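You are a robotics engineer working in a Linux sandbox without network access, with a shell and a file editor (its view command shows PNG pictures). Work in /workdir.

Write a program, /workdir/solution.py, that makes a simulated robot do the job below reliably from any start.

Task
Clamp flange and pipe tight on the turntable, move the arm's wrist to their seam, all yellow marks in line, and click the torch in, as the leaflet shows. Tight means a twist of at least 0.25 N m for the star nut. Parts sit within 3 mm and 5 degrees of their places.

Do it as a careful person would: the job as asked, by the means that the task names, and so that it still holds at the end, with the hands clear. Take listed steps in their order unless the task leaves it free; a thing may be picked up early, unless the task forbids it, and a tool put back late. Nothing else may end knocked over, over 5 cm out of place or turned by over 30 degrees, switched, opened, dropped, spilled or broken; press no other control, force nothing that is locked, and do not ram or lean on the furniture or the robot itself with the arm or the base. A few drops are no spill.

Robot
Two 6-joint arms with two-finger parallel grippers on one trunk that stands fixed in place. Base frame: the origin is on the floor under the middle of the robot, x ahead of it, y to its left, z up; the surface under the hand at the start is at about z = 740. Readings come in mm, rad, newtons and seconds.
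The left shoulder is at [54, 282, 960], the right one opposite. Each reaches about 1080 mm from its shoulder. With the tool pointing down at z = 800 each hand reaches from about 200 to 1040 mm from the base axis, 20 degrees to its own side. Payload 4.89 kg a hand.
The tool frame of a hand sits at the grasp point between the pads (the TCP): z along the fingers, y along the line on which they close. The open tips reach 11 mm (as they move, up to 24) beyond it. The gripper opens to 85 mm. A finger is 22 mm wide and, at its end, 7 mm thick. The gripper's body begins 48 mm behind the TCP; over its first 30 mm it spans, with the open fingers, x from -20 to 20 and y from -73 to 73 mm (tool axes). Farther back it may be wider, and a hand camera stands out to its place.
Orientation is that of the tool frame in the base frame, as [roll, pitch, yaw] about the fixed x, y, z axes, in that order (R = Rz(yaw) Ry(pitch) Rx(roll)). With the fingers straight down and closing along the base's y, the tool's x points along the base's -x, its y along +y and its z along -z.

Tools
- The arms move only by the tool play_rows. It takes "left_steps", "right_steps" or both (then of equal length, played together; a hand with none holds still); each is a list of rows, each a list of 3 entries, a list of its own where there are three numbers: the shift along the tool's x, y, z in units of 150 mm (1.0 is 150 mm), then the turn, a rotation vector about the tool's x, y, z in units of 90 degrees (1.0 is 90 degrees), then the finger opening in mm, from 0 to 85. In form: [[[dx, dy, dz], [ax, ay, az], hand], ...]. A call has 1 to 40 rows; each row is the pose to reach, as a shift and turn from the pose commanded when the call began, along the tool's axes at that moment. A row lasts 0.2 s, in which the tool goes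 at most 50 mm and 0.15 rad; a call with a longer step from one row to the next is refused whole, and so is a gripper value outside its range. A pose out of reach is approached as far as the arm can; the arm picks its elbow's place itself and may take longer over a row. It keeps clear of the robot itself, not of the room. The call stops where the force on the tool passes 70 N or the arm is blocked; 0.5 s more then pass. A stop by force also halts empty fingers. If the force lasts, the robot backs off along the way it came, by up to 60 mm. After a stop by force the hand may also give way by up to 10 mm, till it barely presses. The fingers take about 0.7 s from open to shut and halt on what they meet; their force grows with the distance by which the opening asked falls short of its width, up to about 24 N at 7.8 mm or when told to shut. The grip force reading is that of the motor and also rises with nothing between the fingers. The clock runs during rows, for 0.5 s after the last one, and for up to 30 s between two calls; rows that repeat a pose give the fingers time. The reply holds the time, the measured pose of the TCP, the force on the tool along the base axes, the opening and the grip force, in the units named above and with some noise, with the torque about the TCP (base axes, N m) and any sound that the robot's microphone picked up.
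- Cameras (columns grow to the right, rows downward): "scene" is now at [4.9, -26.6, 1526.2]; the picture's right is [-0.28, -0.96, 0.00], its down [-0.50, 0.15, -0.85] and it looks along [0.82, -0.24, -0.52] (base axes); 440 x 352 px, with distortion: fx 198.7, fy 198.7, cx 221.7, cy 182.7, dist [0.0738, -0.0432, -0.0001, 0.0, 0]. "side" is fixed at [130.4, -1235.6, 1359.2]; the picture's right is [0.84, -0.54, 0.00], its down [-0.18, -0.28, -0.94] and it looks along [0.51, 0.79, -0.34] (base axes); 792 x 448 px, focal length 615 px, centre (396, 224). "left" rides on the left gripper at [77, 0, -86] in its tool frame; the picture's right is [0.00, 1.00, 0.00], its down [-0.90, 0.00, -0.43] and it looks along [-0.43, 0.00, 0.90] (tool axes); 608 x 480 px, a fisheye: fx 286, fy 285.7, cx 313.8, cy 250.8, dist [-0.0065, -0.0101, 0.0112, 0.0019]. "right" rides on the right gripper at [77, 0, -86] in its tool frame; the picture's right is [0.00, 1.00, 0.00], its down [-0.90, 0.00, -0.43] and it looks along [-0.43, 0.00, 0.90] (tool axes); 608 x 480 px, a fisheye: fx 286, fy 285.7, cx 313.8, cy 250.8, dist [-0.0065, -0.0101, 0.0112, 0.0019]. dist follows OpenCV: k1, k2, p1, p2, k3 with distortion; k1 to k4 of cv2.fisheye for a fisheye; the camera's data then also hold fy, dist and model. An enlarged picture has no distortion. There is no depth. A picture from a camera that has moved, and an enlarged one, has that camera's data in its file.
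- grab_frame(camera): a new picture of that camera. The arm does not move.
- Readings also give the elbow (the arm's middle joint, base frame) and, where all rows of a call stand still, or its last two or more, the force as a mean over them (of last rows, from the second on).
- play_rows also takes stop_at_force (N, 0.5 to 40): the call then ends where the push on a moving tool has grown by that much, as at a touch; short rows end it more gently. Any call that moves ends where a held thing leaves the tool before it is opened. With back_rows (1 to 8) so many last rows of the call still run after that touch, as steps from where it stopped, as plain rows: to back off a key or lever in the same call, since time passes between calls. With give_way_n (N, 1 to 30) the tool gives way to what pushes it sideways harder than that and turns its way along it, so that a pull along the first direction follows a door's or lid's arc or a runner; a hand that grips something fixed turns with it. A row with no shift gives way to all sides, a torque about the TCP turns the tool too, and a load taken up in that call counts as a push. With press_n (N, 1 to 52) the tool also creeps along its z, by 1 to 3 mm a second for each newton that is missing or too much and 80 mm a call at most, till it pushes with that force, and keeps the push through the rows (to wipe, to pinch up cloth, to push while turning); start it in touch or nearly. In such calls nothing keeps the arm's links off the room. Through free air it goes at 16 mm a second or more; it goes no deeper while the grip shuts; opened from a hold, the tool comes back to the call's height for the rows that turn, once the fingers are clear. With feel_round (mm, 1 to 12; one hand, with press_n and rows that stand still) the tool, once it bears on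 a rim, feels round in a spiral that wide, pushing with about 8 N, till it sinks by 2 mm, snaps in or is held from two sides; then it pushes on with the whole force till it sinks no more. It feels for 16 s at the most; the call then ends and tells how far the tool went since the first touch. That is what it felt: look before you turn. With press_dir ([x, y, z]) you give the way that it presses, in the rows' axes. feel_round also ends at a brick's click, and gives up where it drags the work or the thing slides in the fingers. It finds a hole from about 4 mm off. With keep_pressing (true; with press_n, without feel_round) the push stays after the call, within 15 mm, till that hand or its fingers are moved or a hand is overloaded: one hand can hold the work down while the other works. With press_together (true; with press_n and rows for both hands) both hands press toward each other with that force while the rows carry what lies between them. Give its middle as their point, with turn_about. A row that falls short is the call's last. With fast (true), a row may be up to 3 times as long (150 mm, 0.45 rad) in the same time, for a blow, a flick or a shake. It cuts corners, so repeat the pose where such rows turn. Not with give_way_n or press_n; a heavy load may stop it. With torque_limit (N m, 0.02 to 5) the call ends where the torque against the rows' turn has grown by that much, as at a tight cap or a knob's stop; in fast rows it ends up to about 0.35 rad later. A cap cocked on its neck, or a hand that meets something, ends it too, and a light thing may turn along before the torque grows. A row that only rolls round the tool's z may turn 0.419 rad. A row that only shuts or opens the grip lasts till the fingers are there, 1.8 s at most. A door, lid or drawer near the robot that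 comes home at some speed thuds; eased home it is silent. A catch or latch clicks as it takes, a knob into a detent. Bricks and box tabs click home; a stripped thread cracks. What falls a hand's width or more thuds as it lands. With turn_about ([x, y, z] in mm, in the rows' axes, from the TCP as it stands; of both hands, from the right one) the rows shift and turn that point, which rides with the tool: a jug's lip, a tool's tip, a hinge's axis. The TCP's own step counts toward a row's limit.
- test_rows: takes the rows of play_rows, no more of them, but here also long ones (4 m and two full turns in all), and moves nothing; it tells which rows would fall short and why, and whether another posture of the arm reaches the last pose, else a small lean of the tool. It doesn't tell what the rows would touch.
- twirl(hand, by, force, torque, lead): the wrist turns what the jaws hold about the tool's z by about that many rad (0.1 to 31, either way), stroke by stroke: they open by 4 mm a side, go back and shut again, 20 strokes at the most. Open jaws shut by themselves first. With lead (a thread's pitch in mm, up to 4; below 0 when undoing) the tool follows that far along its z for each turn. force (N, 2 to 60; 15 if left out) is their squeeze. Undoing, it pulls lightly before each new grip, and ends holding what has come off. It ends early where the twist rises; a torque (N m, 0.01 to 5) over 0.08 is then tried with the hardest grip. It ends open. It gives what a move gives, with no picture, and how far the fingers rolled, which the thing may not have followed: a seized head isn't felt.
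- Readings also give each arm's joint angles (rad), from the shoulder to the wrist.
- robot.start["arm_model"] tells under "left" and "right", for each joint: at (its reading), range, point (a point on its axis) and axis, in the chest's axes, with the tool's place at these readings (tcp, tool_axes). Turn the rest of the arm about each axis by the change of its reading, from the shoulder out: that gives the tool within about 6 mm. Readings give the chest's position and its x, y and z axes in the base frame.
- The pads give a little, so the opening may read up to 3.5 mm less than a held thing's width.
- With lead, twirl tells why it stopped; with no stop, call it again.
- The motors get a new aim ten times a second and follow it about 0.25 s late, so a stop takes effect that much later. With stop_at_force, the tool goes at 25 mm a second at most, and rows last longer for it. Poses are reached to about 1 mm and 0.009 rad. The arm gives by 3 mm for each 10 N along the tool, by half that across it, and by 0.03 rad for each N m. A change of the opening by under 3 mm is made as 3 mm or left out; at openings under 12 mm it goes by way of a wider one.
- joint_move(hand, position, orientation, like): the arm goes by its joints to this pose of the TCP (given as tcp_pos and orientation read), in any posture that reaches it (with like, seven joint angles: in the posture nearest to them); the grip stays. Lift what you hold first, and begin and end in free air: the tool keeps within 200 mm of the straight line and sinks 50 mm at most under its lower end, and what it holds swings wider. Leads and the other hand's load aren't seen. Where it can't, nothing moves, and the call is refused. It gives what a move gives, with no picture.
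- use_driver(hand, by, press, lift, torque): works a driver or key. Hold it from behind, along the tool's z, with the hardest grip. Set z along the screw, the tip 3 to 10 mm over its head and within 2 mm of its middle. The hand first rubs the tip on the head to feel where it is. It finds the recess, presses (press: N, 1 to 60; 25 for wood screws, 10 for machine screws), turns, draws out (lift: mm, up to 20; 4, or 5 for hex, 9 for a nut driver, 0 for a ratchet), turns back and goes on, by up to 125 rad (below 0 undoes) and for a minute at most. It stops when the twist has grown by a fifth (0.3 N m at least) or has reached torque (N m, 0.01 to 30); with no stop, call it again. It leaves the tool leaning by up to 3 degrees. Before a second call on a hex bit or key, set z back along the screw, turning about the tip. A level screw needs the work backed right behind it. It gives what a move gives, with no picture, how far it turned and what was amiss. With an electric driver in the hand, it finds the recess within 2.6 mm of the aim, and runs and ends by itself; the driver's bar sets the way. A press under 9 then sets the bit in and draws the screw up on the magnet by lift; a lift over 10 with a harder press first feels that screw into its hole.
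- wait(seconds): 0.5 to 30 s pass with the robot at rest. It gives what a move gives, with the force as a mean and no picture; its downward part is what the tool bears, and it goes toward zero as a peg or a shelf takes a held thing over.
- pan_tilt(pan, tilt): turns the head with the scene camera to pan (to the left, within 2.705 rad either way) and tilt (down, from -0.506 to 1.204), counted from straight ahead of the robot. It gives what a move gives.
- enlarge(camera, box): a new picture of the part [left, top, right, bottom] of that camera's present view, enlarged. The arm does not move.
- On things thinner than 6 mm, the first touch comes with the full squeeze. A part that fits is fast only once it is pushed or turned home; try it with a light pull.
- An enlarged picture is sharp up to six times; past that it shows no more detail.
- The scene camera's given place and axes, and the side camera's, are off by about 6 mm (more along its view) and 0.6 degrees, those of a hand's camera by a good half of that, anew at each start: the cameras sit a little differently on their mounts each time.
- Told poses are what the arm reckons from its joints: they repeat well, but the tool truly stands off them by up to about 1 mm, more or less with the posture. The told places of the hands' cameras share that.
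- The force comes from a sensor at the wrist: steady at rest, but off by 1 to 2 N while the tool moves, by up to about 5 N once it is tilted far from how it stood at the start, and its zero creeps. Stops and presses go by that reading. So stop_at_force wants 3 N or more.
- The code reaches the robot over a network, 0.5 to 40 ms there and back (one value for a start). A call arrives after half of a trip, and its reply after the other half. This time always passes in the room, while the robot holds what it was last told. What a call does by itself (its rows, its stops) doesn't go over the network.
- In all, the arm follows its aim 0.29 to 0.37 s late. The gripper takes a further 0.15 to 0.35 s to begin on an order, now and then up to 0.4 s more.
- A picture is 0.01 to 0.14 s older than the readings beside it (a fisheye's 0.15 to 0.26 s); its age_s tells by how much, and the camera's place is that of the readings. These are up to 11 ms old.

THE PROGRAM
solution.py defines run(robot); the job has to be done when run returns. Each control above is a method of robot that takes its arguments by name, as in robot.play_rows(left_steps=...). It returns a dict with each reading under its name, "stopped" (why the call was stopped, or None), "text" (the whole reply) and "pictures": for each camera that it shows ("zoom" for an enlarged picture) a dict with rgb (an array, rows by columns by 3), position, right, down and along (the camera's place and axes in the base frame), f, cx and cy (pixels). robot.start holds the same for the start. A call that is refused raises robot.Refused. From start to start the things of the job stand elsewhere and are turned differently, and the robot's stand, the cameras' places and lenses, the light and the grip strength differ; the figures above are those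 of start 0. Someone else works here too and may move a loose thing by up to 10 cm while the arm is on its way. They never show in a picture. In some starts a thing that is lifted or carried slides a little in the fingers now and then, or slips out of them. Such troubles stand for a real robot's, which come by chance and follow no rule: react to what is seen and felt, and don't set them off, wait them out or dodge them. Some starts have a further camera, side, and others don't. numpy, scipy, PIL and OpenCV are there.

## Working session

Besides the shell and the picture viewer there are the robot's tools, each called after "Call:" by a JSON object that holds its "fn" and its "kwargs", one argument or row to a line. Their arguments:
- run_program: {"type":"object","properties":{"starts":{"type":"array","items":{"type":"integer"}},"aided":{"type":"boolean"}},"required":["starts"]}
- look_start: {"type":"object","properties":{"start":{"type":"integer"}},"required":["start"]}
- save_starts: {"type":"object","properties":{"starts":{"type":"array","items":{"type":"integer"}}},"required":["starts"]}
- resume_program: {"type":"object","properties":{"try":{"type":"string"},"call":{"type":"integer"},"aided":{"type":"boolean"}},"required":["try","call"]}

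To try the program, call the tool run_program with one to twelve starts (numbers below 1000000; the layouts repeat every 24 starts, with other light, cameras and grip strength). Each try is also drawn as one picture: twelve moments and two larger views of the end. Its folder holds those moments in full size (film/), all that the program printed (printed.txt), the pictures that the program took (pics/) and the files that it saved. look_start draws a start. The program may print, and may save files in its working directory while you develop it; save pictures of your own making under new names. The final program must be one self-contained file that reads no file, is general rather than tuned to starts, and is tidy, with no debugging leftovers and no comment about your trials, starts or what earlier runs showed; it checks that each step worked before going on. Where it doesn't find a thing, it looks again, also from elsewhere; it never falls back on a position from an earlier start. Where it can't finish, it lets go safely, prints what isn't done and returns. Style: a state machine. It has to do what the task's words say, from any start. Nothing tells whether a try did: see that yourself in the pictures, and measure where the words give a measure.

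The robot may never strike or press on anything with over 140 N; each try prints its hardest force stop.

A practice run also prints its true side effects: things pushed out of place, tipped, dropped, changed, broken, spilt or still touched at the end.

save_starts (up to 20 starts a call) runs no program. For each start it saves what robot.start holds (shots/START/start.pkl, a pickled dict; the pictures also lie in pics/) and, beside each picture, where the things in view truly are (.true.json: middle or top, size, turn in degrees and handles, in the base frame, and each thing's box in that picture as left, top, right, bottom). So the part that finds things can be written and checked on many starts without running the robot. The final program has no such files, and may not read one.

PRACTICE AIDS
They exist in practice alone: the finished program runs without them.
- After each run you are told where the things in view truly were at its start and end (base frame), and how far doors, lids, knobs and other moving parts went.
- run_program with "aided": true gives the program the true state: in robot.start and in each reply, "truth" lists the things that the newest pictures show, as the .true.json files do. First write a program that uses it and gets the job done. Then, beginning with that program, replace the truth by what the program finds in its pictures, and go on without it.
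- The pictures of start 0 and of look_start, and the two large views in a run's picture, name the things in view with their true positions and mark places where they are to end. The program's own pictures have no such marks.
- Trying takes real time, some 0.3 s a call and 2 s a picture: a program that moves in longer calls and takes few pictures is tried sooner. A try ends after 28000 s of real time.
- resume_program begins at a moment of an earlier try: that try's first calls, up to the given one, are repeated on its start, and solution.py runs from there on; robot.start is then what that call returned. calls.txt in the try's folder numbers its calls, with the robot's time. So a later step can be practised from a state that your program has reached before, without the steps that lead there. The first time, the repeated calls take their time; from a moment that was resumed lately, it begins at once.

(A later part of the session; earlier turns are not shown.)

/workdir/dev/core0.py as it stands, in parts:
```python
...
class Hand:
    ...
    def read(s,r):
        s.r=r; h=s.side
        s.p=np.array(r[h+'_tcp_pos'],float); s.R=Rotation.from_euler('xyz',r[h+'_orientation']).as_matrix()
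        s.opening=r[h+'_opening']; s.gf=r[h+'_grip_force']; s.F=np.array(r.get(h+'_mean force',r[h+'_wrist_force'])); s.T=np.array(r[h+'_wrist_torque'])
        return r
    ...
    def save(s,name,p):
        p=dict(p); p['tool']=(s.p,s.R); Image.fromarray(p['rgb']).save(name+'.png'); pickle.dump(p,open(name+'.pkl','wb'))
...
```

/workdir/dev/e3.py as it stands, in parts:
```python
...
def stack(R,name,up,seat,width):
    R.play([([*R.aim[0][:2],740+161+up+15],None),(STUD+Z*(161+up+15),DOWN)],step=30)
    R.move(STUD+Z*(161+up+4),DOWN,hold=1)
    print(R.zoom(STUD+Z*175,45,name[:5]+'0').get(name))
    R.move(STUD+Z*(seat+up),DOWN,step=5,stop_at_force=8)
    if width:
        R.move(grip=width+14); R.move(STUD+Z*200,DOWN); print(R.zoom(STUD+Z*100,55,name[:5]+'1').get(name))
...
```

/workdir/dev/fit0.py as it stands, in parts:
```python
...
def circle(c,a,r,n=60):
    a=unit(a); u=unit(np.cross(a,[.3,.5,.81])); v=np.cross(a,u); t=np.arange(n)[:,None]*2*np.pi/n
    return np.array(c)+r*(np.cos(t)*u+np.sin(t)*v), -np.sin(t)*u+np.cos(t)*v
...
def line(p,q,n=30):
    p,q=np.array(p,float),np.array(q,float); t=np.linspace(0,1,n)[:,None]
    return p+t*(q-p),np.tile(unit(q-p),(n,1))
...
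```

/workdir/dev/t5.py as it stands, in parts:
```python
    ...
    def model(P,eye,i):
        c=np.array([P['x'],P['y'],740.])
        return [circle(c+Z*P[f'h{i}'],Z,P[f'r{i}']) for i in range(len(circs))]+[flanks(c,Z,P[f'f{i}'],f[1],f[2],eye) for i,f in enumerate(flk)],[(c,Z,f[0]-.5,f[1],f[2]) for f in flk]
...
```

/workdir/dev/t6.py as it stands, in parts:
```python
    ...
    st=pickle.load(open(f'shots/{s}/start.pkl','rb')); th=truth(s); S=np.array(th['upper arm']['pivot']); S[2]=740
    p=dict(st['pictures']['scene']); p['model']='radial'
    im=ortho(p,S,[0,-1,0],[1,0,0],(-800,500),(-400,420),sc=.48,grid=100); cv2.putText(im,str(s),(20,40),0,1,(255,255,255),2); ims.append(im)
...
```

View /workdir/my/a.png

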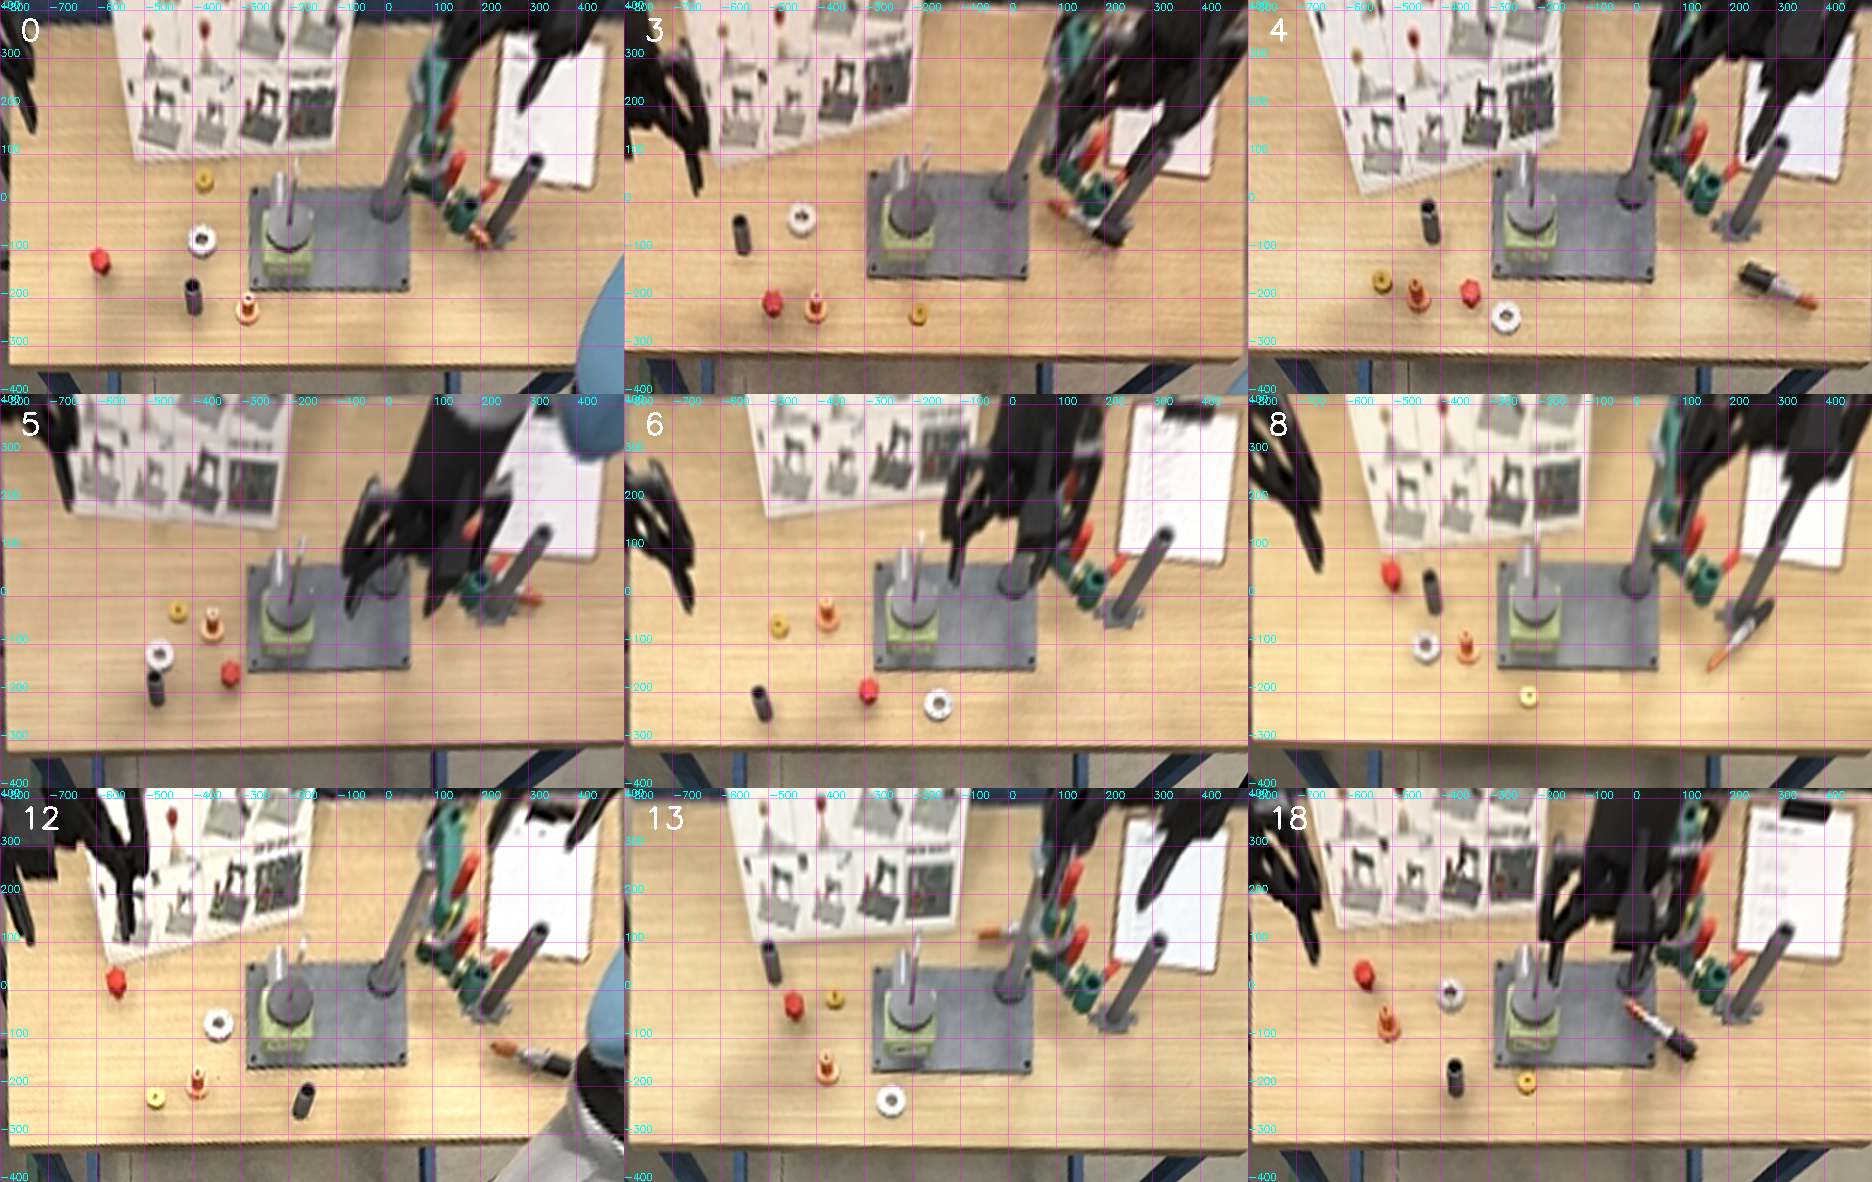

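```bash
mkdir -p /workdir/src && cd /workdir && cat > src/a_geometry.py <<'EOF'
"""Sets up the pipe-weld trainer as its leaflet shows.

The mandrel, flange, pipe, washer and star nut go onto the turntable's stud, the nut is
tightened, the wrist, forearm and upper arm are turned to their yellow marks, and the torch is
clicked into the wrist. Things are found by fitting their outlines to the pictures of the hand
cameras. Lengths are in mm, angles in degrees, and "height" counts from the bench top.
"""
import itertools
from dataclasses import dataclass, replace

import cv2
import numpy as np
from scipy.spatial.transform import Rotation

X, Y, Z = np.eye(3)
BENCH = 740.0


# ---------------------------------------------------------------------------- geometry

def length(v):
    return np.linalg.norm(v, axis=-1)


def unit(v):
    v = np.asarray(v, float)
    return v / (length(v)[..., None] + 1e-12)


def spin(vector):
    """The rotation matrix of a rotation vector in degrees."""
    return cv2.Rodrigues(np.radians(np.asarray(vector, float)))[0]


def turn(axis, angle):
    return spin(unit(axis) * angle)


def angle_between(a, b):
    return np.degrees(np.arccos(np.clip(unit(a) @ unit(b), -1, 1)))


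def swing(a, b):
    """The rotation vector that takes direction a to direction b by the shortest way."""
    return unit(np.cross(a, b)) * angle_between(a, b)


def on_bench(point, height=0.0):
    return np.array([point[0], point[1], BENCH + height])


class Pose:
    def __init__(self, p=(0, 0, 0), R=np.eye(3)):
        self.p, self.R = np.asarray(p, float), R
        self.x, self.y, self.z = R.T

    def __matmul__(self, other):
        return Pose(self.at(other.p), self.R @ other.R)

    def at(self, local):
        return self.p + np.asarray(local, float) @ self.R.T

    def local(self, points):
        return (points - self.p) @ self.R

    def inverse(self):
        return Pose(-self.p @ self.R, self.R.T)

    def shifted(self, shift):
        return Pose(self.p + shift, self.R)

    def turned(self, vector, about):
        R = spin(vector)
        return Pose(about + R @ (self.p - about), R @ self.R)


# ---------------------------------------------------------------------------- shapes
# A body is a list of (shape, pose). Each shape answers in its own frame.

def ring(radius, height, count, lobes=0.0):
    """Points and tangents round a circle, or round a six-lobed star with notches that deep."""
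    angle = (np.arange(count + 1)[:, None] + [0, 0.01]) * 2 * np.pi / count
    r = radius - lobes * (1 - np.abs(np.cos(3 * angle)))
    points = np.stack([r * np.cos(angle), r * np.sin(angle), np.full_like(r, height)], -1)[:-1]
    return points[:, 0], unit(points[:, 1] - points[:, 0])


class Lathe:
    """A solid of revolution about z, given by (height, radius) pairs from the bottom up."""

    def __init__(self, colour, profile, bores=(), lobes=0.0):
        self.colour = colour
        bottom, top = profile[0][0], profile[-1][0]
        spans = [(*a, *b) for a, b in zip(profile, profile[1:]) if b[0] > a[0]]
        self.walls = [s for s in spans if s[2] - s[0] >= 4 and not lobes]
        self.cores = [(h0, h1, min(r0, r1) - lobes) for h0, r0, h1, r1 in spans]
        self.hulls = np.array([(h0, h1, max(r0, r1)) for h0, r0, h1, r1 in spans])
        self.middle = Z * (bottom + top) / 2
        self.extent = np.hypot((top - bottom) / 2, self.hulls[:, 2].max())
        circles = list(profile) + [(h, r) for r in bores for h in (bottom, top)]
        self.rims = [ring(r, h, int(np.clip(3 * r, 16, 72)), lobes) for h, r in circles if r > 2]
        skin = []
        for h0, r0, h1, r1 in spans:
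            count = round((h1 - h0) / 7)
            for t in (np.arange(count) + 0.5) / max(count, 1):
                points = ring(r0 + t * (r1 - r0) - lobes / 2, h0 + t * (h1 - h0), 12)[0]
                skin.append((points, unit(points * [1, 1, 0])))
        inner = max(bores, default=0)
        faces = [(bottom, inner, profile[0][1]), (top, profile[-1][1], inner)]
        faces += [(a[0], a[1], b[1]) for a, b in zip(profile, profile[1:]) if a[0] == b[0]]
        for h, below, above in faces:
            if abs(below - above) > 3:
                skin.append((ring((below + above) / 2, h, 12)[0], np.tile(Z * np.sign(below - above), (12, 1))))
        self.skin = [np.vstack(column) for column in zip(*skin)]

    def edges(self, eye):
        lines = list(self.rims)
        azimuth, distance = np.arctan2(eye[1], eye[0]), np.hypot(eye[0], eye[1]) + 1e-9
        for h0, r0, h1, r1 in self.walls:
            cosine = (r0 + (r1 - r0) * (eye[2] - h0) / (h1 - h0)) / distance
            if abs(cosine) < 0.97:
                t = np.linspace(0.1, 0.9, int(np.clip((h1 - h0) / 2, 3, 20)))[:, None]
                for a in azimuth + np.arccos(cosine) * np.array([1, -1]):
                    out = np.array([np.cos(a), np.sin(a), 0])
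                    along = (r1 - r0) * out + (h1 - h0) * Z
                    lines.append((r0 * out + h0 * Z + t * along, np.tile(unit(along), (len(t), 1))))
        return [np.vstack(column) for column in zip(*lines)]

    def hides(self, points, eye):
        ray = eye - points + 1e-9
        a, b = (ray[:, :2] ** 2).sum(1), (ray[:, :2] * points[:, :2]).sum(1)
        c = (points[:, :2] ** 2).sum(1)
        hidden = np.zeros(len(points), bool)
        for h0, h1, r in self.cores:
            root = np.sqrt(np.maximum(b * b - a * (c - (r - 0.25) ** 2), 0))
            ends = (np.array([[h0 + 0.25], [h1 - 0.25]]) - points[:, 2]) / ray[:, 2]
            enter = np.maximum(np.maximum((-b - root) / a, ends.min(0)), 0)
            hidden |= enter < np.minimum(np.minimum((-b + root) / a, ends.max(0)), 1)
        return hidden

    def distance(self, points):
        h0, h1, r = self.hulls.T[:, :, None]
        side = np.hypot(points[:, 0], points[:, 1]) - r
        end = np.maximum(h0 - points[:, 2], points[:, 2] - h1)
        outside = np.hypot(np.maximum(side, 0), np.maximum(end, 0))
        return (outside + np.minimum(np.maximum(side, end), 0)).min(0)

    def cloud(self):
        return np.vstack([ring(r, h, 12)[0] for h0, h1, r in self.hulls
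                          for h in np.linspace(h0, h1, 2 + int((h1 - h0) / 12))])


class Block:
    """A box between two corners. Only the rim of its top counts as an outline, and only if asked."""

    def __init__(self, colour, xs, ys, zs, outlined=False):
        self.colour, self.outlined = colour, outlined
        self.low, self.high = np.sort(np.array([xs, ys, zs], float)).T
        self.middle, self.extent = (self.low + self.high) / 2, length(self.high - self.low) / 2
        top = np.array([self.low + (self.high - self.low) * [u, v, 1]
                        for u in (0.1, 0.3, 0.7, 0.9) for v in (0.1, 0.3, 0.7, 0.9)])
        self.skin = [top, np.tile(Z, (len(top), 1))]

    def edges(self, eye):
        corners = self.low + (self.high - self.low) * np.array([[0, 0, 1], [1, 0, 1], [1, 1, 1], [0, 1, 1]])
        t = np.linspace(0.05, 0.95, 30 if self.outlined else 0)[:, None]
        lines = [(a + t * (b - a), np.tile(unit(b - a), (len(t), 1)))
                 for a, b in zip(corners, np.roll(corners, 1, 0))]
        return [np.vstack(column) for column in zip(*lines)]

    def hides(self, points, eye):
        ends = (np.array([self.low + 0.25, self.high - 0.25])[:, None] - points) / (eye - points + 1e-9)
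        return np.maximum(ends.min(0).max(1), 0) < np.minimum(ends.max(0).min(1), 1)

    def distance(self, points):
        beyond = np.maximum(self.low - points, points - self.high)
        return length(np.maximum(beyond, 0)) + np.minimum(beyond.max(1), 0)

    def cloud(self):
        counts = 2 + ((self.high - self.low) / 13).astype(int)
        grid = np.array(list(itertools.product(*map(range, counts)))) / (counts - 1)
        return self.low + grid[((grid == 0) | (grid == 1)).any(1)] * (self.high - self.low)


def placed(shapes, pose=Pose()):
    return [(shape, pose) for shape in shapes]


def cloud(body):
    return np.vstack([pose.at(shape.cloud()) for shape, pose in body])


def hidden(points, eye, body):
    result = np.zeros(len(points), bool)
    if len(points):
        for shape, pose in body:
            result |= shape.hides(pose.local(points), pose.local(eye))
    return result


def clearance(points, body, enough=30.0):
    """The least distance from the points to the body, up to a distance that is enough."""
    middle = (points.min(0) + points.max(0)) / 2
    extent = length(points - middle).max()
    least = enough
    for shape, pose in body:
        if shape.distance(pose.local(middle)[None])[0] - extent < least:
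            least = min(least, shape.distance(pose.local(points)).min())
    return least


EOF
cat > src/c_vision.py <<'EOF'
# ---------------------------------------------------------------------------- pictures

class View:
    """A picture of a hand camera, with the camera's pose and the fingers that stand in its way."""

    def __init__(self, picture, tool, opening, mount, white):
        self.lens, self.tool, self.white = picture, tool, white
        self.rgb = np.asarray(picture["rgb"], np.float32)
        self.smooth = cv2.GaussianBlur(self.rgb, (0, 0), 1.0)
        self.size = np.array(self.rgb.shape[1::-1])
        self.told = Pose(tool.at(CAMERA.p), np.array([picture[k] for k in ("right", "down", "along")]).T)
        self.fingers = placed(fingers(opening), tool)
        self.calibrate(mount)

    def calibrate(self, mount):
        self.camera = self.told @ Pose(mount[:3], spin(mount[3:]))

    def pixels(self, points):
        return project(self.lens, self.camera.local(points))

    def scale(self, point):
        """Pixels to the mm at that point."""
        return self.lens["f"] / length(point - self.camera.p)

    def shows(self, points, blockers, margin=3):
        pixels = self.pixels(points)
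        inside = ((pixels > margin) & (pixels < self.size - 1 - margin)).all(1)
        inside &= unit(self.camera.local(points))[:, 2] > 0.55
        inside[inside] = ~hidden(points[inside], self.camera.p, list(blockers) + self.fingers)
        return inside

    def outline(self, body, blockers=()):
        """The body's visible edges: the points on each shape, and all their pixels and normals."""
        edges = [shape.edges(pose.local(self.camera.p)) for shape, pose in body]
        points = np.vstack([pose.at(e[0]) for (_, pose), e in zip(body, edges)])
        tangents = np.vstack([e[1] @ pose.R.T for (_, pose), e in zip(body, edges)])
        seen = self.shows(points, body + list(blockers))
        pixels = self.pixels(points[seen])
        along = unit(self.pixels(points[seen] + 0.05 * tangents[seen]) - pixels)
        picks = np.split(seen, np.cumsum([len(e[0]) for e in edges])[:-1])
        return [e[0][pick] for e, pick in zip(edges, picks)], pixels, along[:, ::-1] * [-1, 1]

    def surface(self, body, blockers=()):
        """Pixels on the body's visible faces, by their colour."""
        faces = {}
        for shape, pose in body:
            points, normals = pose.at(shape.skin[0]), shape.skin[1] @ pose.R.T
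            points = points[(unit(self.camera.p - points) * normals).sum(1) > 0.4]
            points = points[self.shows(points, body + list(blockers))]
            if len(points) and shape.colour:
                faces.setdefault(shape.colour, []).append(self.pixels(points))
        return {colour: np.vstack(pixels) for colour, pixels in faces.items()}

    def snap(self, pixels, normals, width):
        """How far along each normal the nearest clear edge lies, and how much to trust it."""
        steps = np.arange(-width - 1, width + 1.01, 0.5)
        along = normals[:, ::-1] * [1, -1]
        strip = 0
        for side in (-2, 0, 2):
            at = (pixels[:, None] + steps[:, None] * normals[:, None] + side * along[:, None]).astype(np.float32)
            strip = strip + cv2.remap(self.smooth, at[..., 0], at[..., 1], cv2.INTER_CUBIC,
                                      borderMode=cv2.BORDER_REPLICATE) / 3
        slope = length(strip[:, 2:] - strip[:, :-2])
        before, here, after, steps = slope[:, :-2], slope[:, 1:-1], slope[:, 2:], steps[2:-2]
        merit = np.minimum(here, 25) * np.exp(-0.5 * (steps / (0.6 * width)) ** 2)
        merit *= (here >= before) & (here > after) & (here > 3)
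        best = np.arange(len(pixels)), merit.argmax(1)
        bend = np.minimum(before[best] - 2 * here[best] + after[best], -1e-6)
        offset = steps[best[1]] + np.clip(0.25 * (before[best] - after[best]) / bend, -0.5, 0.5)
        return offset, np.minimum(here[best] / 12, 1) * (merit[best] > 0)

    def support(self, body, blockers=()):
        """The share of the body's visible outline that lies on an edge in the picture."""
        _, pixels, normals = self.outline(body, blockers)
        if len(pixels) < 20:
            return 0.0
        offset, trust = self.snap(pixels, normals, 4)
        slack = 0.7 + 0.25 * self.scale(body[0][1].p)
        return float(np.mean((np.abs(offset) < slack) * np.minimum(2 * trust, 1)))


def project(lens, points):
    """The pixels of points that are given in the camera's frame."""
    across, depth = points[:, :2], points[:, 2]
    if lens.get("model") == "fisheye":
        angle = np.arctan2(length(across), depth)
        radius = angle * np.polyval([*lens["dist"][::-1], 1], angle ** 2)
        across = unit(across) * radius[:, None]
    else:
        across = across / np.maximum(depth, 1)[:, None]
    return across * [lens["f"], lens.get("fy", lens["f"])] + [lens["cx"], lens["cy"]]


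def fit(views, build, spread, widths, blockers=()):
    """The parameters at which build(parameters, view) gives a body that lies on the views' edges.

    The parameters start at zero and are expected to stay within about their spread. The widths
    are the search widths for edges, in pixels, from round to round.
    """
    spread = np.asarray(spread, float)
    x = np.zeros(len(spread))
    for width in widths:
        rows, gaps, trusts = [], [], []
        for view in views:
            points, pixels, normals = view.outline(build(x, view), blockers)
            if not len(pixels):
                continue
            columns = []
            for step in np.eye(len(x)) * 0.02:
                moved = np.vstack([pose.at(p) for (_, pose), p in zip(build(x + step, view), points)])
                columns.append(((view.pixels(moved) - pixels) * normals).sum(1) / 0.02)
            gap, trust = view.snap(pixels, normals, width)
            rows.append(np.array(columns).T), gaps.append(gap), trusts.append(trust)
        if not rows:
            break
        slopes, gap, trust = np.vstack(rows), np.concatenate(gaps), np.concatenate(trusts)
        prior = (max(width / 2, 2) / spread) ** 2
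        change = np.zeros(len(x))
        for softness in np.geomspace(width, max(width / 6, 0.5), 6):
            weight = trust ** 2 / (1 + ((gap - slopes @ change) / softness) ** 2)
            weighted = slopes.T * weight
            change = np.linalg.solve(weighted @ slopes + np.diag(prior), weighted @ gap - prior * x)
        x += change
    return x


EOF
cat > src/b_models.py <<'EOF'
# ---------------------------------------------------------------------------- the hand

CAMERA = Pose([76.7, 0, -86], np.array([[0, 1, 0], [-0.9026, 0, -0.4305], [-0.4305, 0, 0.9026]]).T)


def tip_reach(opening):
    """How far the finger tips stand beyond the TCP."""
    return np.interp(opening, [0, 15, 27, 40, 58, 70, 85], [24.4, 24.7, 24, 22.7, 19.7, 16.5, 11.2])


def fingers(opening):
    tip, half = tip_reach(opening), opening / 2
    shapes = [Block(None, (-21, 21), (-63 - opening / 8, 63 + opening / 8), (-100, -46))]
    for side in (1, -1):
        shapes += [Block(None, (-11.5, 11.5), (side * half, side * (half + 8)), (tip - 18, tip)),
                   Block(None, (-11.5, 11.5), (side * half, side * (half + 13)), (tip - 38, tip - 18)),
                   Block(None, (-20, 20), (side * (half - 3), side * min(half + 34, 73)), (-48, tip - 38))]
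    return shapes


EOF
cat > dev/lib.py <<'EOF'
import sys,glob,pickle,json,os
from PIL import Image
exec(''.join(open(f).read() for f in sorted(glob.glob('/workdir/src/[a-z]_*.py'))))
np.set_printoptions(precision=2,suppress=True,linewidth=200)
M0=np.array([-1.77,-.41,.45,.12,.048,-.03])
def load(f,opening=85,mount=M0):
    p=pickle.load(open(f,'rb')); return View(p,Pose(*p['tool']),p.get('opening',opening),p.get('mount',mount),p.get('white',np.ones(3)))
def start_view(s,side):
    st=pickle.load(open(f'/workdir/shots/{s}/start.pkl','rb'))
    return View(st['pictures'][side],Pose(st[side+'_tcp_pos'],Rotation.from_euler('xyz',st[side+'_orientation']).as_matrix()),85,np.zeros(6),np.ones(3))
def truth(s):
    th={}
    for f in glob.glob(f'/workdir/shots/{s}/pics/*.true.json'):
        for t in json.load(open(f))['things']: th[t['name']]=t
    return th
def draw(v,body,blockers=(),s=1,text=None):
    im=cv2.resize(v.rgb.astype(np.uint8),None,fx=s,fy=s,interpolation=cv2.INTER_CUBIC)
    _,px,n=v.outline(body,blockers)
    if len(px):
        off,tr=v.snap(px,n,4)
        for u,o,t in zip((px+.5)*s-.5,off,tr): cv2.circle(im,(int(u[0]*8),int(u[1]*8)),8,(0,255,0) if abs(o)<1.3 and t>0 else (255,0,255),-1,cv2.LINE_AA,3)
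    if text: cv2.putText(im,text,(4,14),0,.45,(255,255,0),1)
    return im
def grid(ims,name,nc=3,s=1):
    ims=[cv2.resize(i,None,fx=s,fy=s,interpolation=cv2.INTER_AREA) for i in ims]
    w=max(i.shape[1] for i in ims);h=max(i.shape[0] for i in ims)
    M=np.zeros((h*((len(ims)+nc-1)//nc),w*nc,3),np.uint8)
    for k,i in enumerate(ims): M[(k//nc)*h:(k//nc)*h+i.shape[0],(k%nc)*w:(k%nc)*w+i.shape[1]]=i
    Image.fromarray(M).save(name)
def ortho(v,o,u,w,ur,vr,sc=5,step=10):
    o,u,w=map(lambda a:np.array(a,float),(o,u,w))
    U,V=np.meshgrid(np.arange(ur[0],ur[1],1/sc),np.arange(vr[1],vr[0],-1/sc)); P=o+U[...,None]*u+V[...,None]*w
    uv=v.pixels(P.reshape(-1,3)).reshape(*U.shape,2).astype(np.float32)
    im=cv2.remap(v.rgb.astype(np.uint8),uv[...,0],uv[...,1],cv2.INTER_CUBIC); ov=im.copy()
    A=np.arange(np.ceil(ur[0]/step)*step,ur[1],step); B=np.arange(np.ceil(vr[0]/step)*step,vr[1],step)
    for a in A: x=int(round((a-ur[0])*sc)); cv2.line(ov,(x,0),(x,im.shape[0]),(255,0,255),1)
    for a in B: y=int(round((vr[1]-a)*sc)); cv2.line(ov,(0,y),(im.shape[1],y),(255,0,255),1)
    im=cv2.addWeighted(im,.7,ov,.3,0)
    for a in A: cv2.putText(im,'%d'%a,(int(round((a-ur[0])*sc))+1,10),0,.33,(0,255,255),1)
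    for a in B: cv2.putText(im,'%d'%a,(0,int(round((vr[1]-a)*sc))-2),0,.33,(0,255,255),1)
    return im
def shape_fit(views,model,P,free,widths=(10,6,4,3,3),verbose=True):
    """slow generic fit where shapes may change: model(P,view)->body"""
    from scipy.optimize import least_squares
    P=dict(P)
    for w in widths:
        obs=[]
        for v in views:
            b=model(P,v); _,px,n=v.outline(b); off,tr=v.snap(px,n,w); obs.append((px+off[:,None]*n,n,tr,px))
        x0=np.array([P[k] for k in free],float); J=[];g=[];T=[]
        for v,(q,n,tr,px) in zip(views,obs):
            cols=[]
            for k in free:
                Q=dict(P); Q[k]+=.01; b=model(Q,v)
                pts=np.vstack([pose.at(s.edges(pose.local(v.camera.p))[0]) for s,pose in b]); u=v.pixels(pts)
                from scipy.spatial import cKDTree
                d,i=cKDTree(u).query(px); cols.append(np.where(d<.3,((u[i]-px)*n).sum(1)/.01,0))
            J.append(np.array(cols).T); g.append(((q-px)*n).sum(1)); T.append(tr)
        J,g,T=np.vstack(J),np.concatenate(g),np.concatenate(T); ch=np.zeros(len(free))
        for s in np.geomspace(w,max(w/6,.5),6):
            W=J.T*(T**2/(1+((g-J@ch)/s)**2)); ch=np.linalg.solve(W@J+np.eye(len(free))*.5,W@g)
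        P.update(zip(free,x0+ch))
    if verbose: print({k:round(float(P[k]),2) for k in free},[round(v.support(model(P,v)),2) for v in views])
    return P
EOF
cat > dev/t7.py <<'EOF'
exec(open('/workdir/dev/lib.py').read())
v=load('runs/010_start0/t0z.pkl',45); n=unit([-1,-1,0.068*1.414]); c=np.array([893,-489,756.])
w=unit(np.cross(Z,n))
a=ortho(v,c,-n,w,(-105,105),(-22,22),9,5)
v=load('runs/010_start0/t1z.pkl',45)
b=ortho(v,c,-n,w,(-105,105),(-22,22),9,5)
grid([a,b],'my/a.png',1)
EOF
python dev/t7.py
```

```text
(no output)
```

View /workdir/my/a.png

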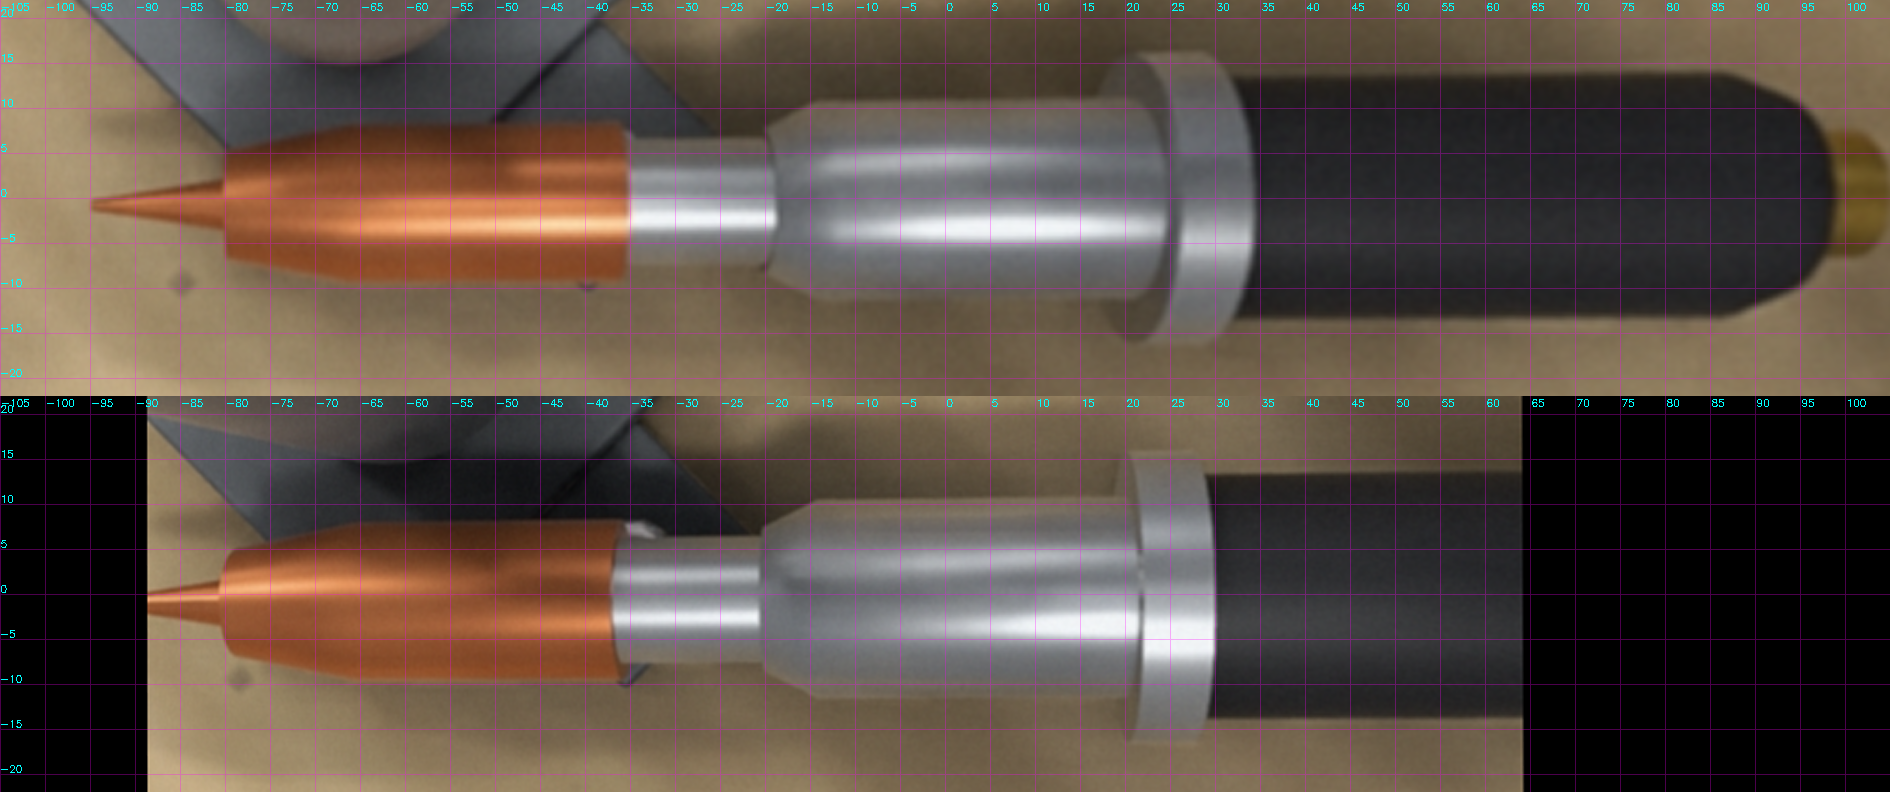

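```bash
cd /workdir && cat > dev/t8.py <<'EOF'
exec(open('/workdir/dev/lib.py').read())
vs=[load('runs/010_start0/t0z.pkl',45),load('runs/010_start0/t1z.pkl',45)]+[load(f'runs/005_start0/{n}.pkl') for n in('c0_0','c0_2','c1_0')]
def shapes(P):
    return [Lathe('copper',[(P['tip'],.6),(P['n0'],2.5),(P['n0'],P['rn0']),(P['n1'],P['rn']),(P['n2'],P['rn'])]),
      Lathe('steel',[(P['n2'],P['rk']),(P['b0'],P['rk']),(P['b0'],P['rb0']),(P['b1'],P['rb']),(0,P['rb']),(0,P['rc']),(P['c'],P['rc'])]),
      Lathe('black',[(P['c'],P['rh']),(P['h1'],P['rh']),(P['h2'],P['rh2'])]),Lathe('brass',[(P['h2'],P['rt']),(P['t'],P['rt'])])]
def model(P,v):
    return placed(shapes(P),Pose([P['x'],P['y'],P['z']],turn(Z,P['yaw'])@turn(Y,90-P['el'])))
P=dict(tip=-116,n0=-101,rn0=6,n1=-87,rn=9,n2=-57,rk=7,b0=-41,rb0=8,b1=-35,rb=11,rc=16,c=8,rh=13.5,h1=62,h2=70,rh2=10,rt=7,t=75,x=893+14.5,y=-489+14.5,z=756,yaw=45,el=-1)
P=shape_fit(vs,model,P,['x','y','z','yaw','el'],(20,14,10,6))
P=shape_fit(vs,model,P,list(P),(8,6,4,3,3))
grid([draw(v,model(P,v)) for v in vs],'my/a.png',3)
EOF
python dev/t8.py
```

```text
{'x': 907.56, 'y': -474.4, 'z': 755.75, 'yaw': 44.55, 'el': -0.14} [0.69, 0.65, 0.7, 0.69, 0.51]
{'tip': -117.75, 'n0': -99.92, 'rn0': 6.16, 'n1': -86.27, 'rn': 8.93, 'n2': -55.88, 'rk': 7.08, 'b0': -40.03, 'rb0': 8.07, 'b1': -34.3, 'rb': 11.01, 'rc': 15.93, 'c': 7.2, 'rh': 13.41, 'h1': 65.5, 'h2': 68.59, 'rh2': 10.33, 'rt': 6.76, 't': 76.22, 'x': 906.97, 'y': -474.87, 'z': 755.95, 'yaw': 44.6, 'el': -0.08} [0.81, 0.79, 0.88, 0.83, 0.64]
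```

View /workdir/my/a.png

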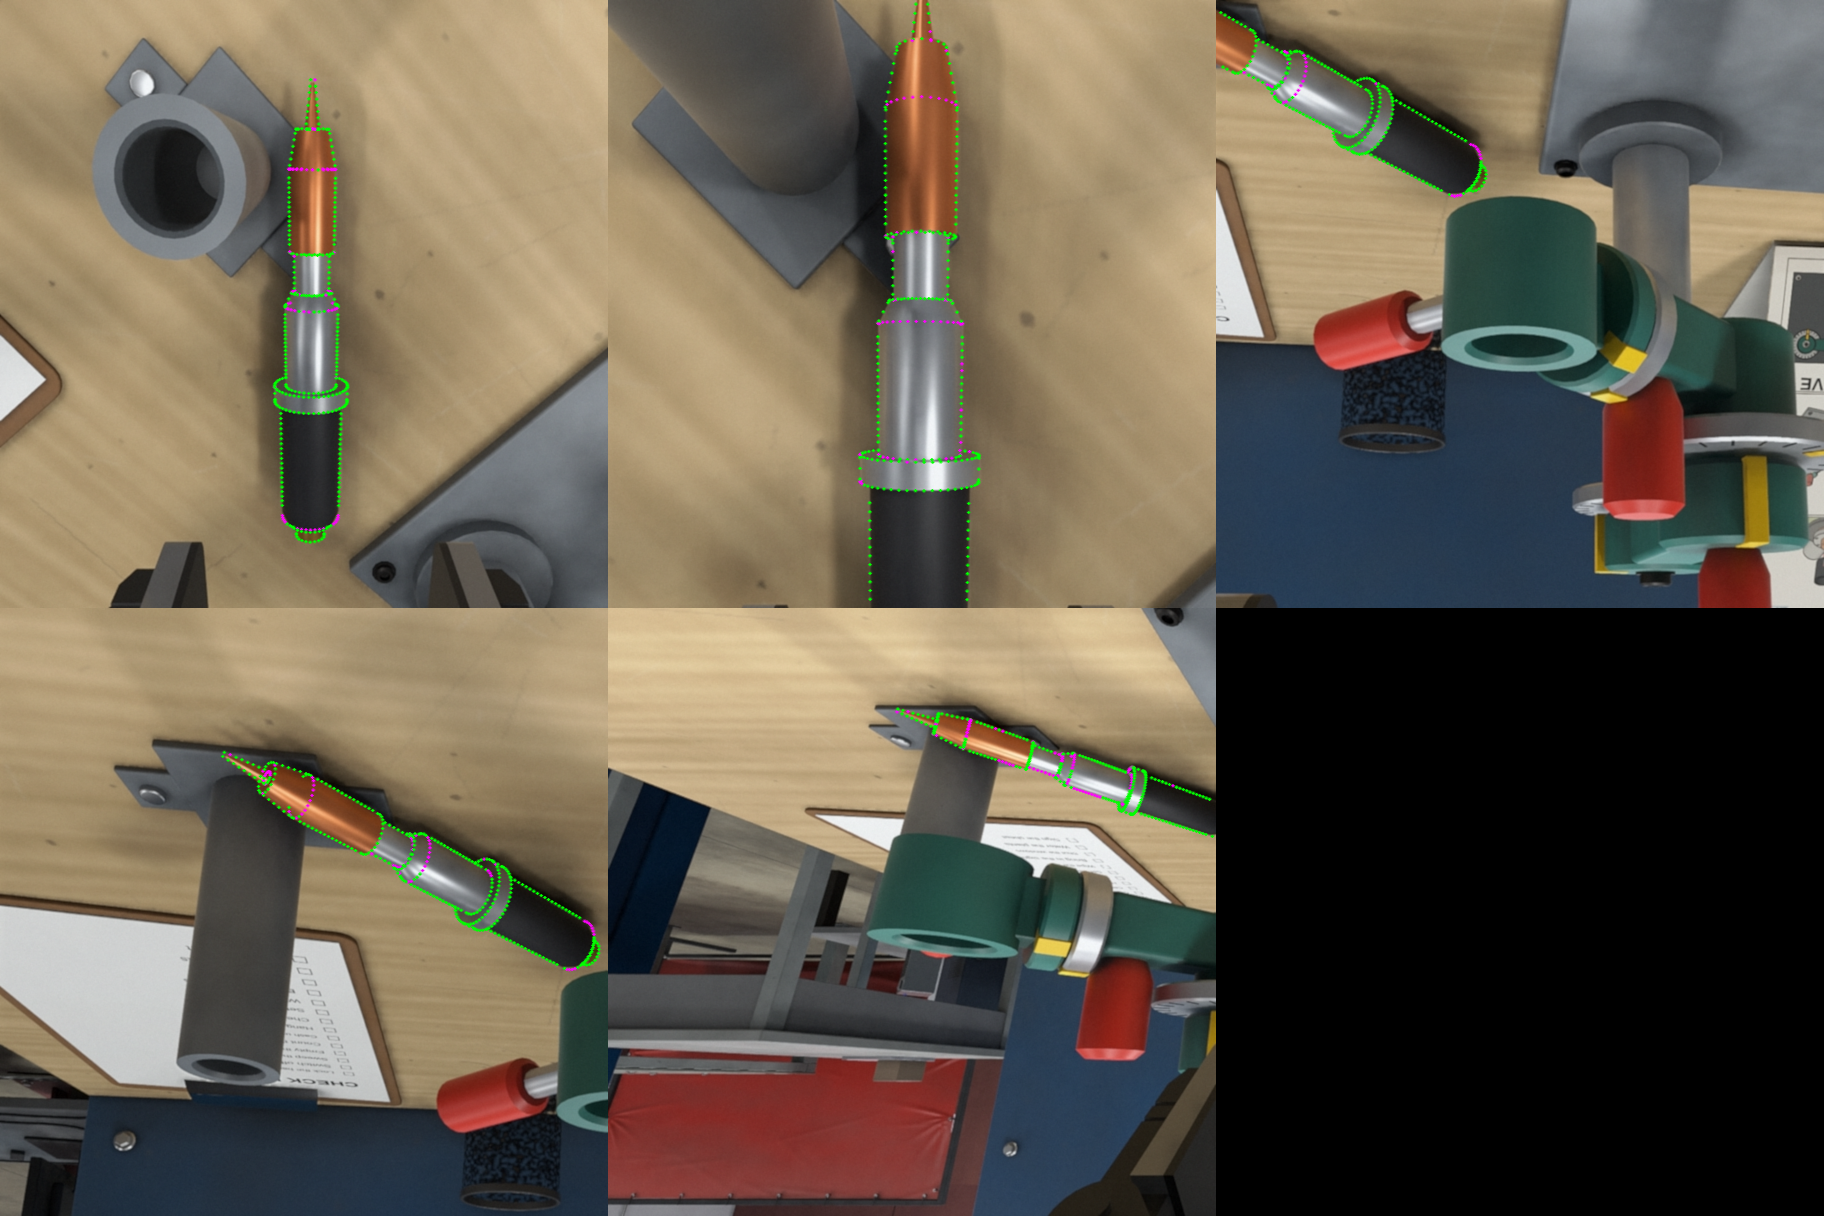

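```bash
cd /workdir && python - <<'EOF'
s=open('src/a_geometry.py').read()
s=s.replace('''        circles = list(profile) + [(h, r) for r in bores for h in (bottom, top)]
''','''        path = np.array([(bottom, 0), *profile, (top, 0)], float)
        circles = [b for a, b, c in zip(path, path[1:], path[2:]) if angle_between(b - a, c - b) > 35]
        circles += [(h, r) for r in bores for h in (bottom, top)]
''')
open('src/a_geometry.py','w').write(s)
EOF
cat > dev/t9.py <<'EOF'
exec(open('/workdir/dev/lib.py').read())
names='b0_0 b0_1 b0_2 b1_0 b1_1 b2_0 c0_0 c0_1 c1_0 c1_1 c1_2 c2_0 a0_0 a1_0 a2_0 c0_2'.split()
vs=[load(f'runs/005_start0/{n}.pkl') for n in names]+[load('runs/010_start0/t0z.pkl',45)]
def model(P,v):
    base=Pose([920,-340,740]); up=base@Pose([0,0,0],turn(Z,180)); fo=up@Pose([120,0,0],turn(Z,45))
    hinge=fo@Pose([100,0,161],turn(Y,90)); so=fo@Pose([100,0,161]); ha=so@Pose([0,0,0],turn(X,-90))
    b=placed([Block('plate',(P['px0'],P['px1']),(P['py0'],P['py1']),(0,8),True),Lathe(None,[(8,P['fr']),(P['fh'],P['fr']),(P['fh'],P['cr']),(P['d0'],P['cr']),(P['d0'],P['dr']),(P['d1'],P['dr'])])],base)
    b+=placed([Lathe(None,[(P['t0'],P['tr']),(P['t1'],P['tr'])]),Lathe(None,[(67,P['sr']),(P['s1']-1,P['sr']),(P['s1'],P['sr1'])]),Block(None,(-50,50),(-50,50),(8,P['t0']-8))],base@Pose([-100,210,0]))
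    b+=placed([Lathe(None,[(P['h0'],P['hr']),(P['h1'],P['hr'])]),Block(None,(0,120),(-P['lw'],P['lw']),(P['l0'],P['l1']),True)],up)
    b+=placed([Lathe(None,[(P['h0'],P['hr']),(P['h1'],P['hr'])]),Lathe(None,[(215,P['kr0']),(P['k0'],P['kr']),(P['k1'],P['kr']),(P['k2'],P['kr1'])]),Lathe(None,[(P['e0'],P['er']),(P['d0'],P['er']),(P['d0'],P['dr']),(P['d1'],P['dr'])])],fo)
    b+=placed([Block(None,(0,60),(-P['fw'],P['fw']),(161-P['fw'],161+P['fw']))],fo)
    b+=placed([Lathe(None,[(P['j0']-8,P['kr0']),(P['j0'],P['kr']),(P['j1'],P['kr']),(P['j2'],P['kr1'])])],fo@Pose([P['jx'],0,0]))
    b+=placed([Lathe(None,[(P['w0'],P['wr']),(P['w1'],P['wr'])]),Lathe(None,[(P['w2'],P['wr2']),(P['w3'],P['wr2'])])],hinge)
    b+=placed([Lathe(None,[(P['o0'],P['or']),(P['o1'],P['or'])],(P['ob'],))],so)
    b+=placed([Lathe(None,[(18,P['ar']),(P['a0'],P['ar'])]),Lathe(None,[(P['a0'],P['ar1']-1.5),(P['a0']+1.5,P['ar1']),(P['a1']-1.5,P['ar1']),(P['a1'],P['ar1']-1.5)])],ha)
    b+=placed([Lathe(None,[(P['q0'],P['qr']),(P['q1'],P['qr'])],(P['qb'],)),Block(None,(-P['qw'],P['qw']),(-P['qv'],P['qv']),(0,P['q0']),True)],base@Pose([P['qx'],P['qy'],0]))
    return b
P=dict(px0=-170,px1=45,py0=-50,py1=285,fr=30,fh=20,cr=16,d0=181,d1=187,dr=36,t0=57,t1=67,tr=45,sr=4.9,sr1=4,s1=161,h0=189,h1=215,hr=22,lw=13,l0=192,l1=212,kr0=8,kr=11,kr1=8,k0=223,k1=249.5,k2=252.5,e0=146,er=19,fw=11,j0=181,j1=207,j2=210,jx=48.5,w0=-40,w1=-34,wr=20,w2=-32,w3=-24,wr2=19,o0=-15,o1=15,ob=12.75,ar=4,a0=36,a1=70,ar1=8,q0=4,q1=123,qr=17.5,qb=12.75,qw=27,qv=27,qx=-50,qy=-220);P['or']=18
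P=shape_fit(vs,model,P,list(P),(16,12,8,6,4,3,3))
grid([draw(v,model(P,v)) for v in vs[:12]],'my/a.png',4,.8)
grid([draw(v,model(P,v)) for v in vs[12:]],'my/b.png',3,.8)
EOF
time python dev/t9.py
```

```text
{'px0': -170.07, 'px1': 45.57, 'py0': -48.91, 'py1': 285.11, 'fr': 33.8, 'fh': 21.28, 'cr': 17.86, 'd0': 180.58, 'd1': 187.41, 'dr': 35.37, 't0': 58.43, 't1': 67.01, 'tr': 44.69, 'sr': 4.81, 'sr1': 3.96, 's1': 160.24, 'h0': 187.81, 'h1': 215.22, 'hr': 22.19, 'lw': 13.64, 'l0': 192.0, 'l1': 213.19, 'kr0': 8.05, 'kr': 10.96, 'kr1': 7.97, 'k0': 225.11, 'k1': 249.24, 'k2': 252.32, 'e0': 147.93, 'er': 20.73, 'fw': 11.0, 'j0': 180.22, 'j1': 206.86, 'j2': 209.89, 'jx': 48.19, 'w0': -40.87, 'w1': -31.87, 'wr': 17.98, 'w2': -31.88, 'w3': -22.19, 'wr2': 18.8, 'o0': -14.51, 'o1': 15.24, 'ob': 12.48, 'ar': 3.5, 'a0': 35.94, 'a1': 70.5, 'ar1': 7.6, 'q0': 3.44, 'q1': 121.93, 'qr': 17.95, 'qb': 12.83, 'qw': 30.33, 'qv': 29.68, 'qx': -49.76, 'qy': -219.88, 'or': 17.94} [0.57, 0.45, 0.53, 0.73, 0.32, 0.7, 0.62, 0.63, 0.45, 0.47, 0.52, 0.55, 0.8, 0.84, 0.74, 0.67, 0.61]
real	1m5.686s
user	1m6.422s
sys	0m0.224s
```

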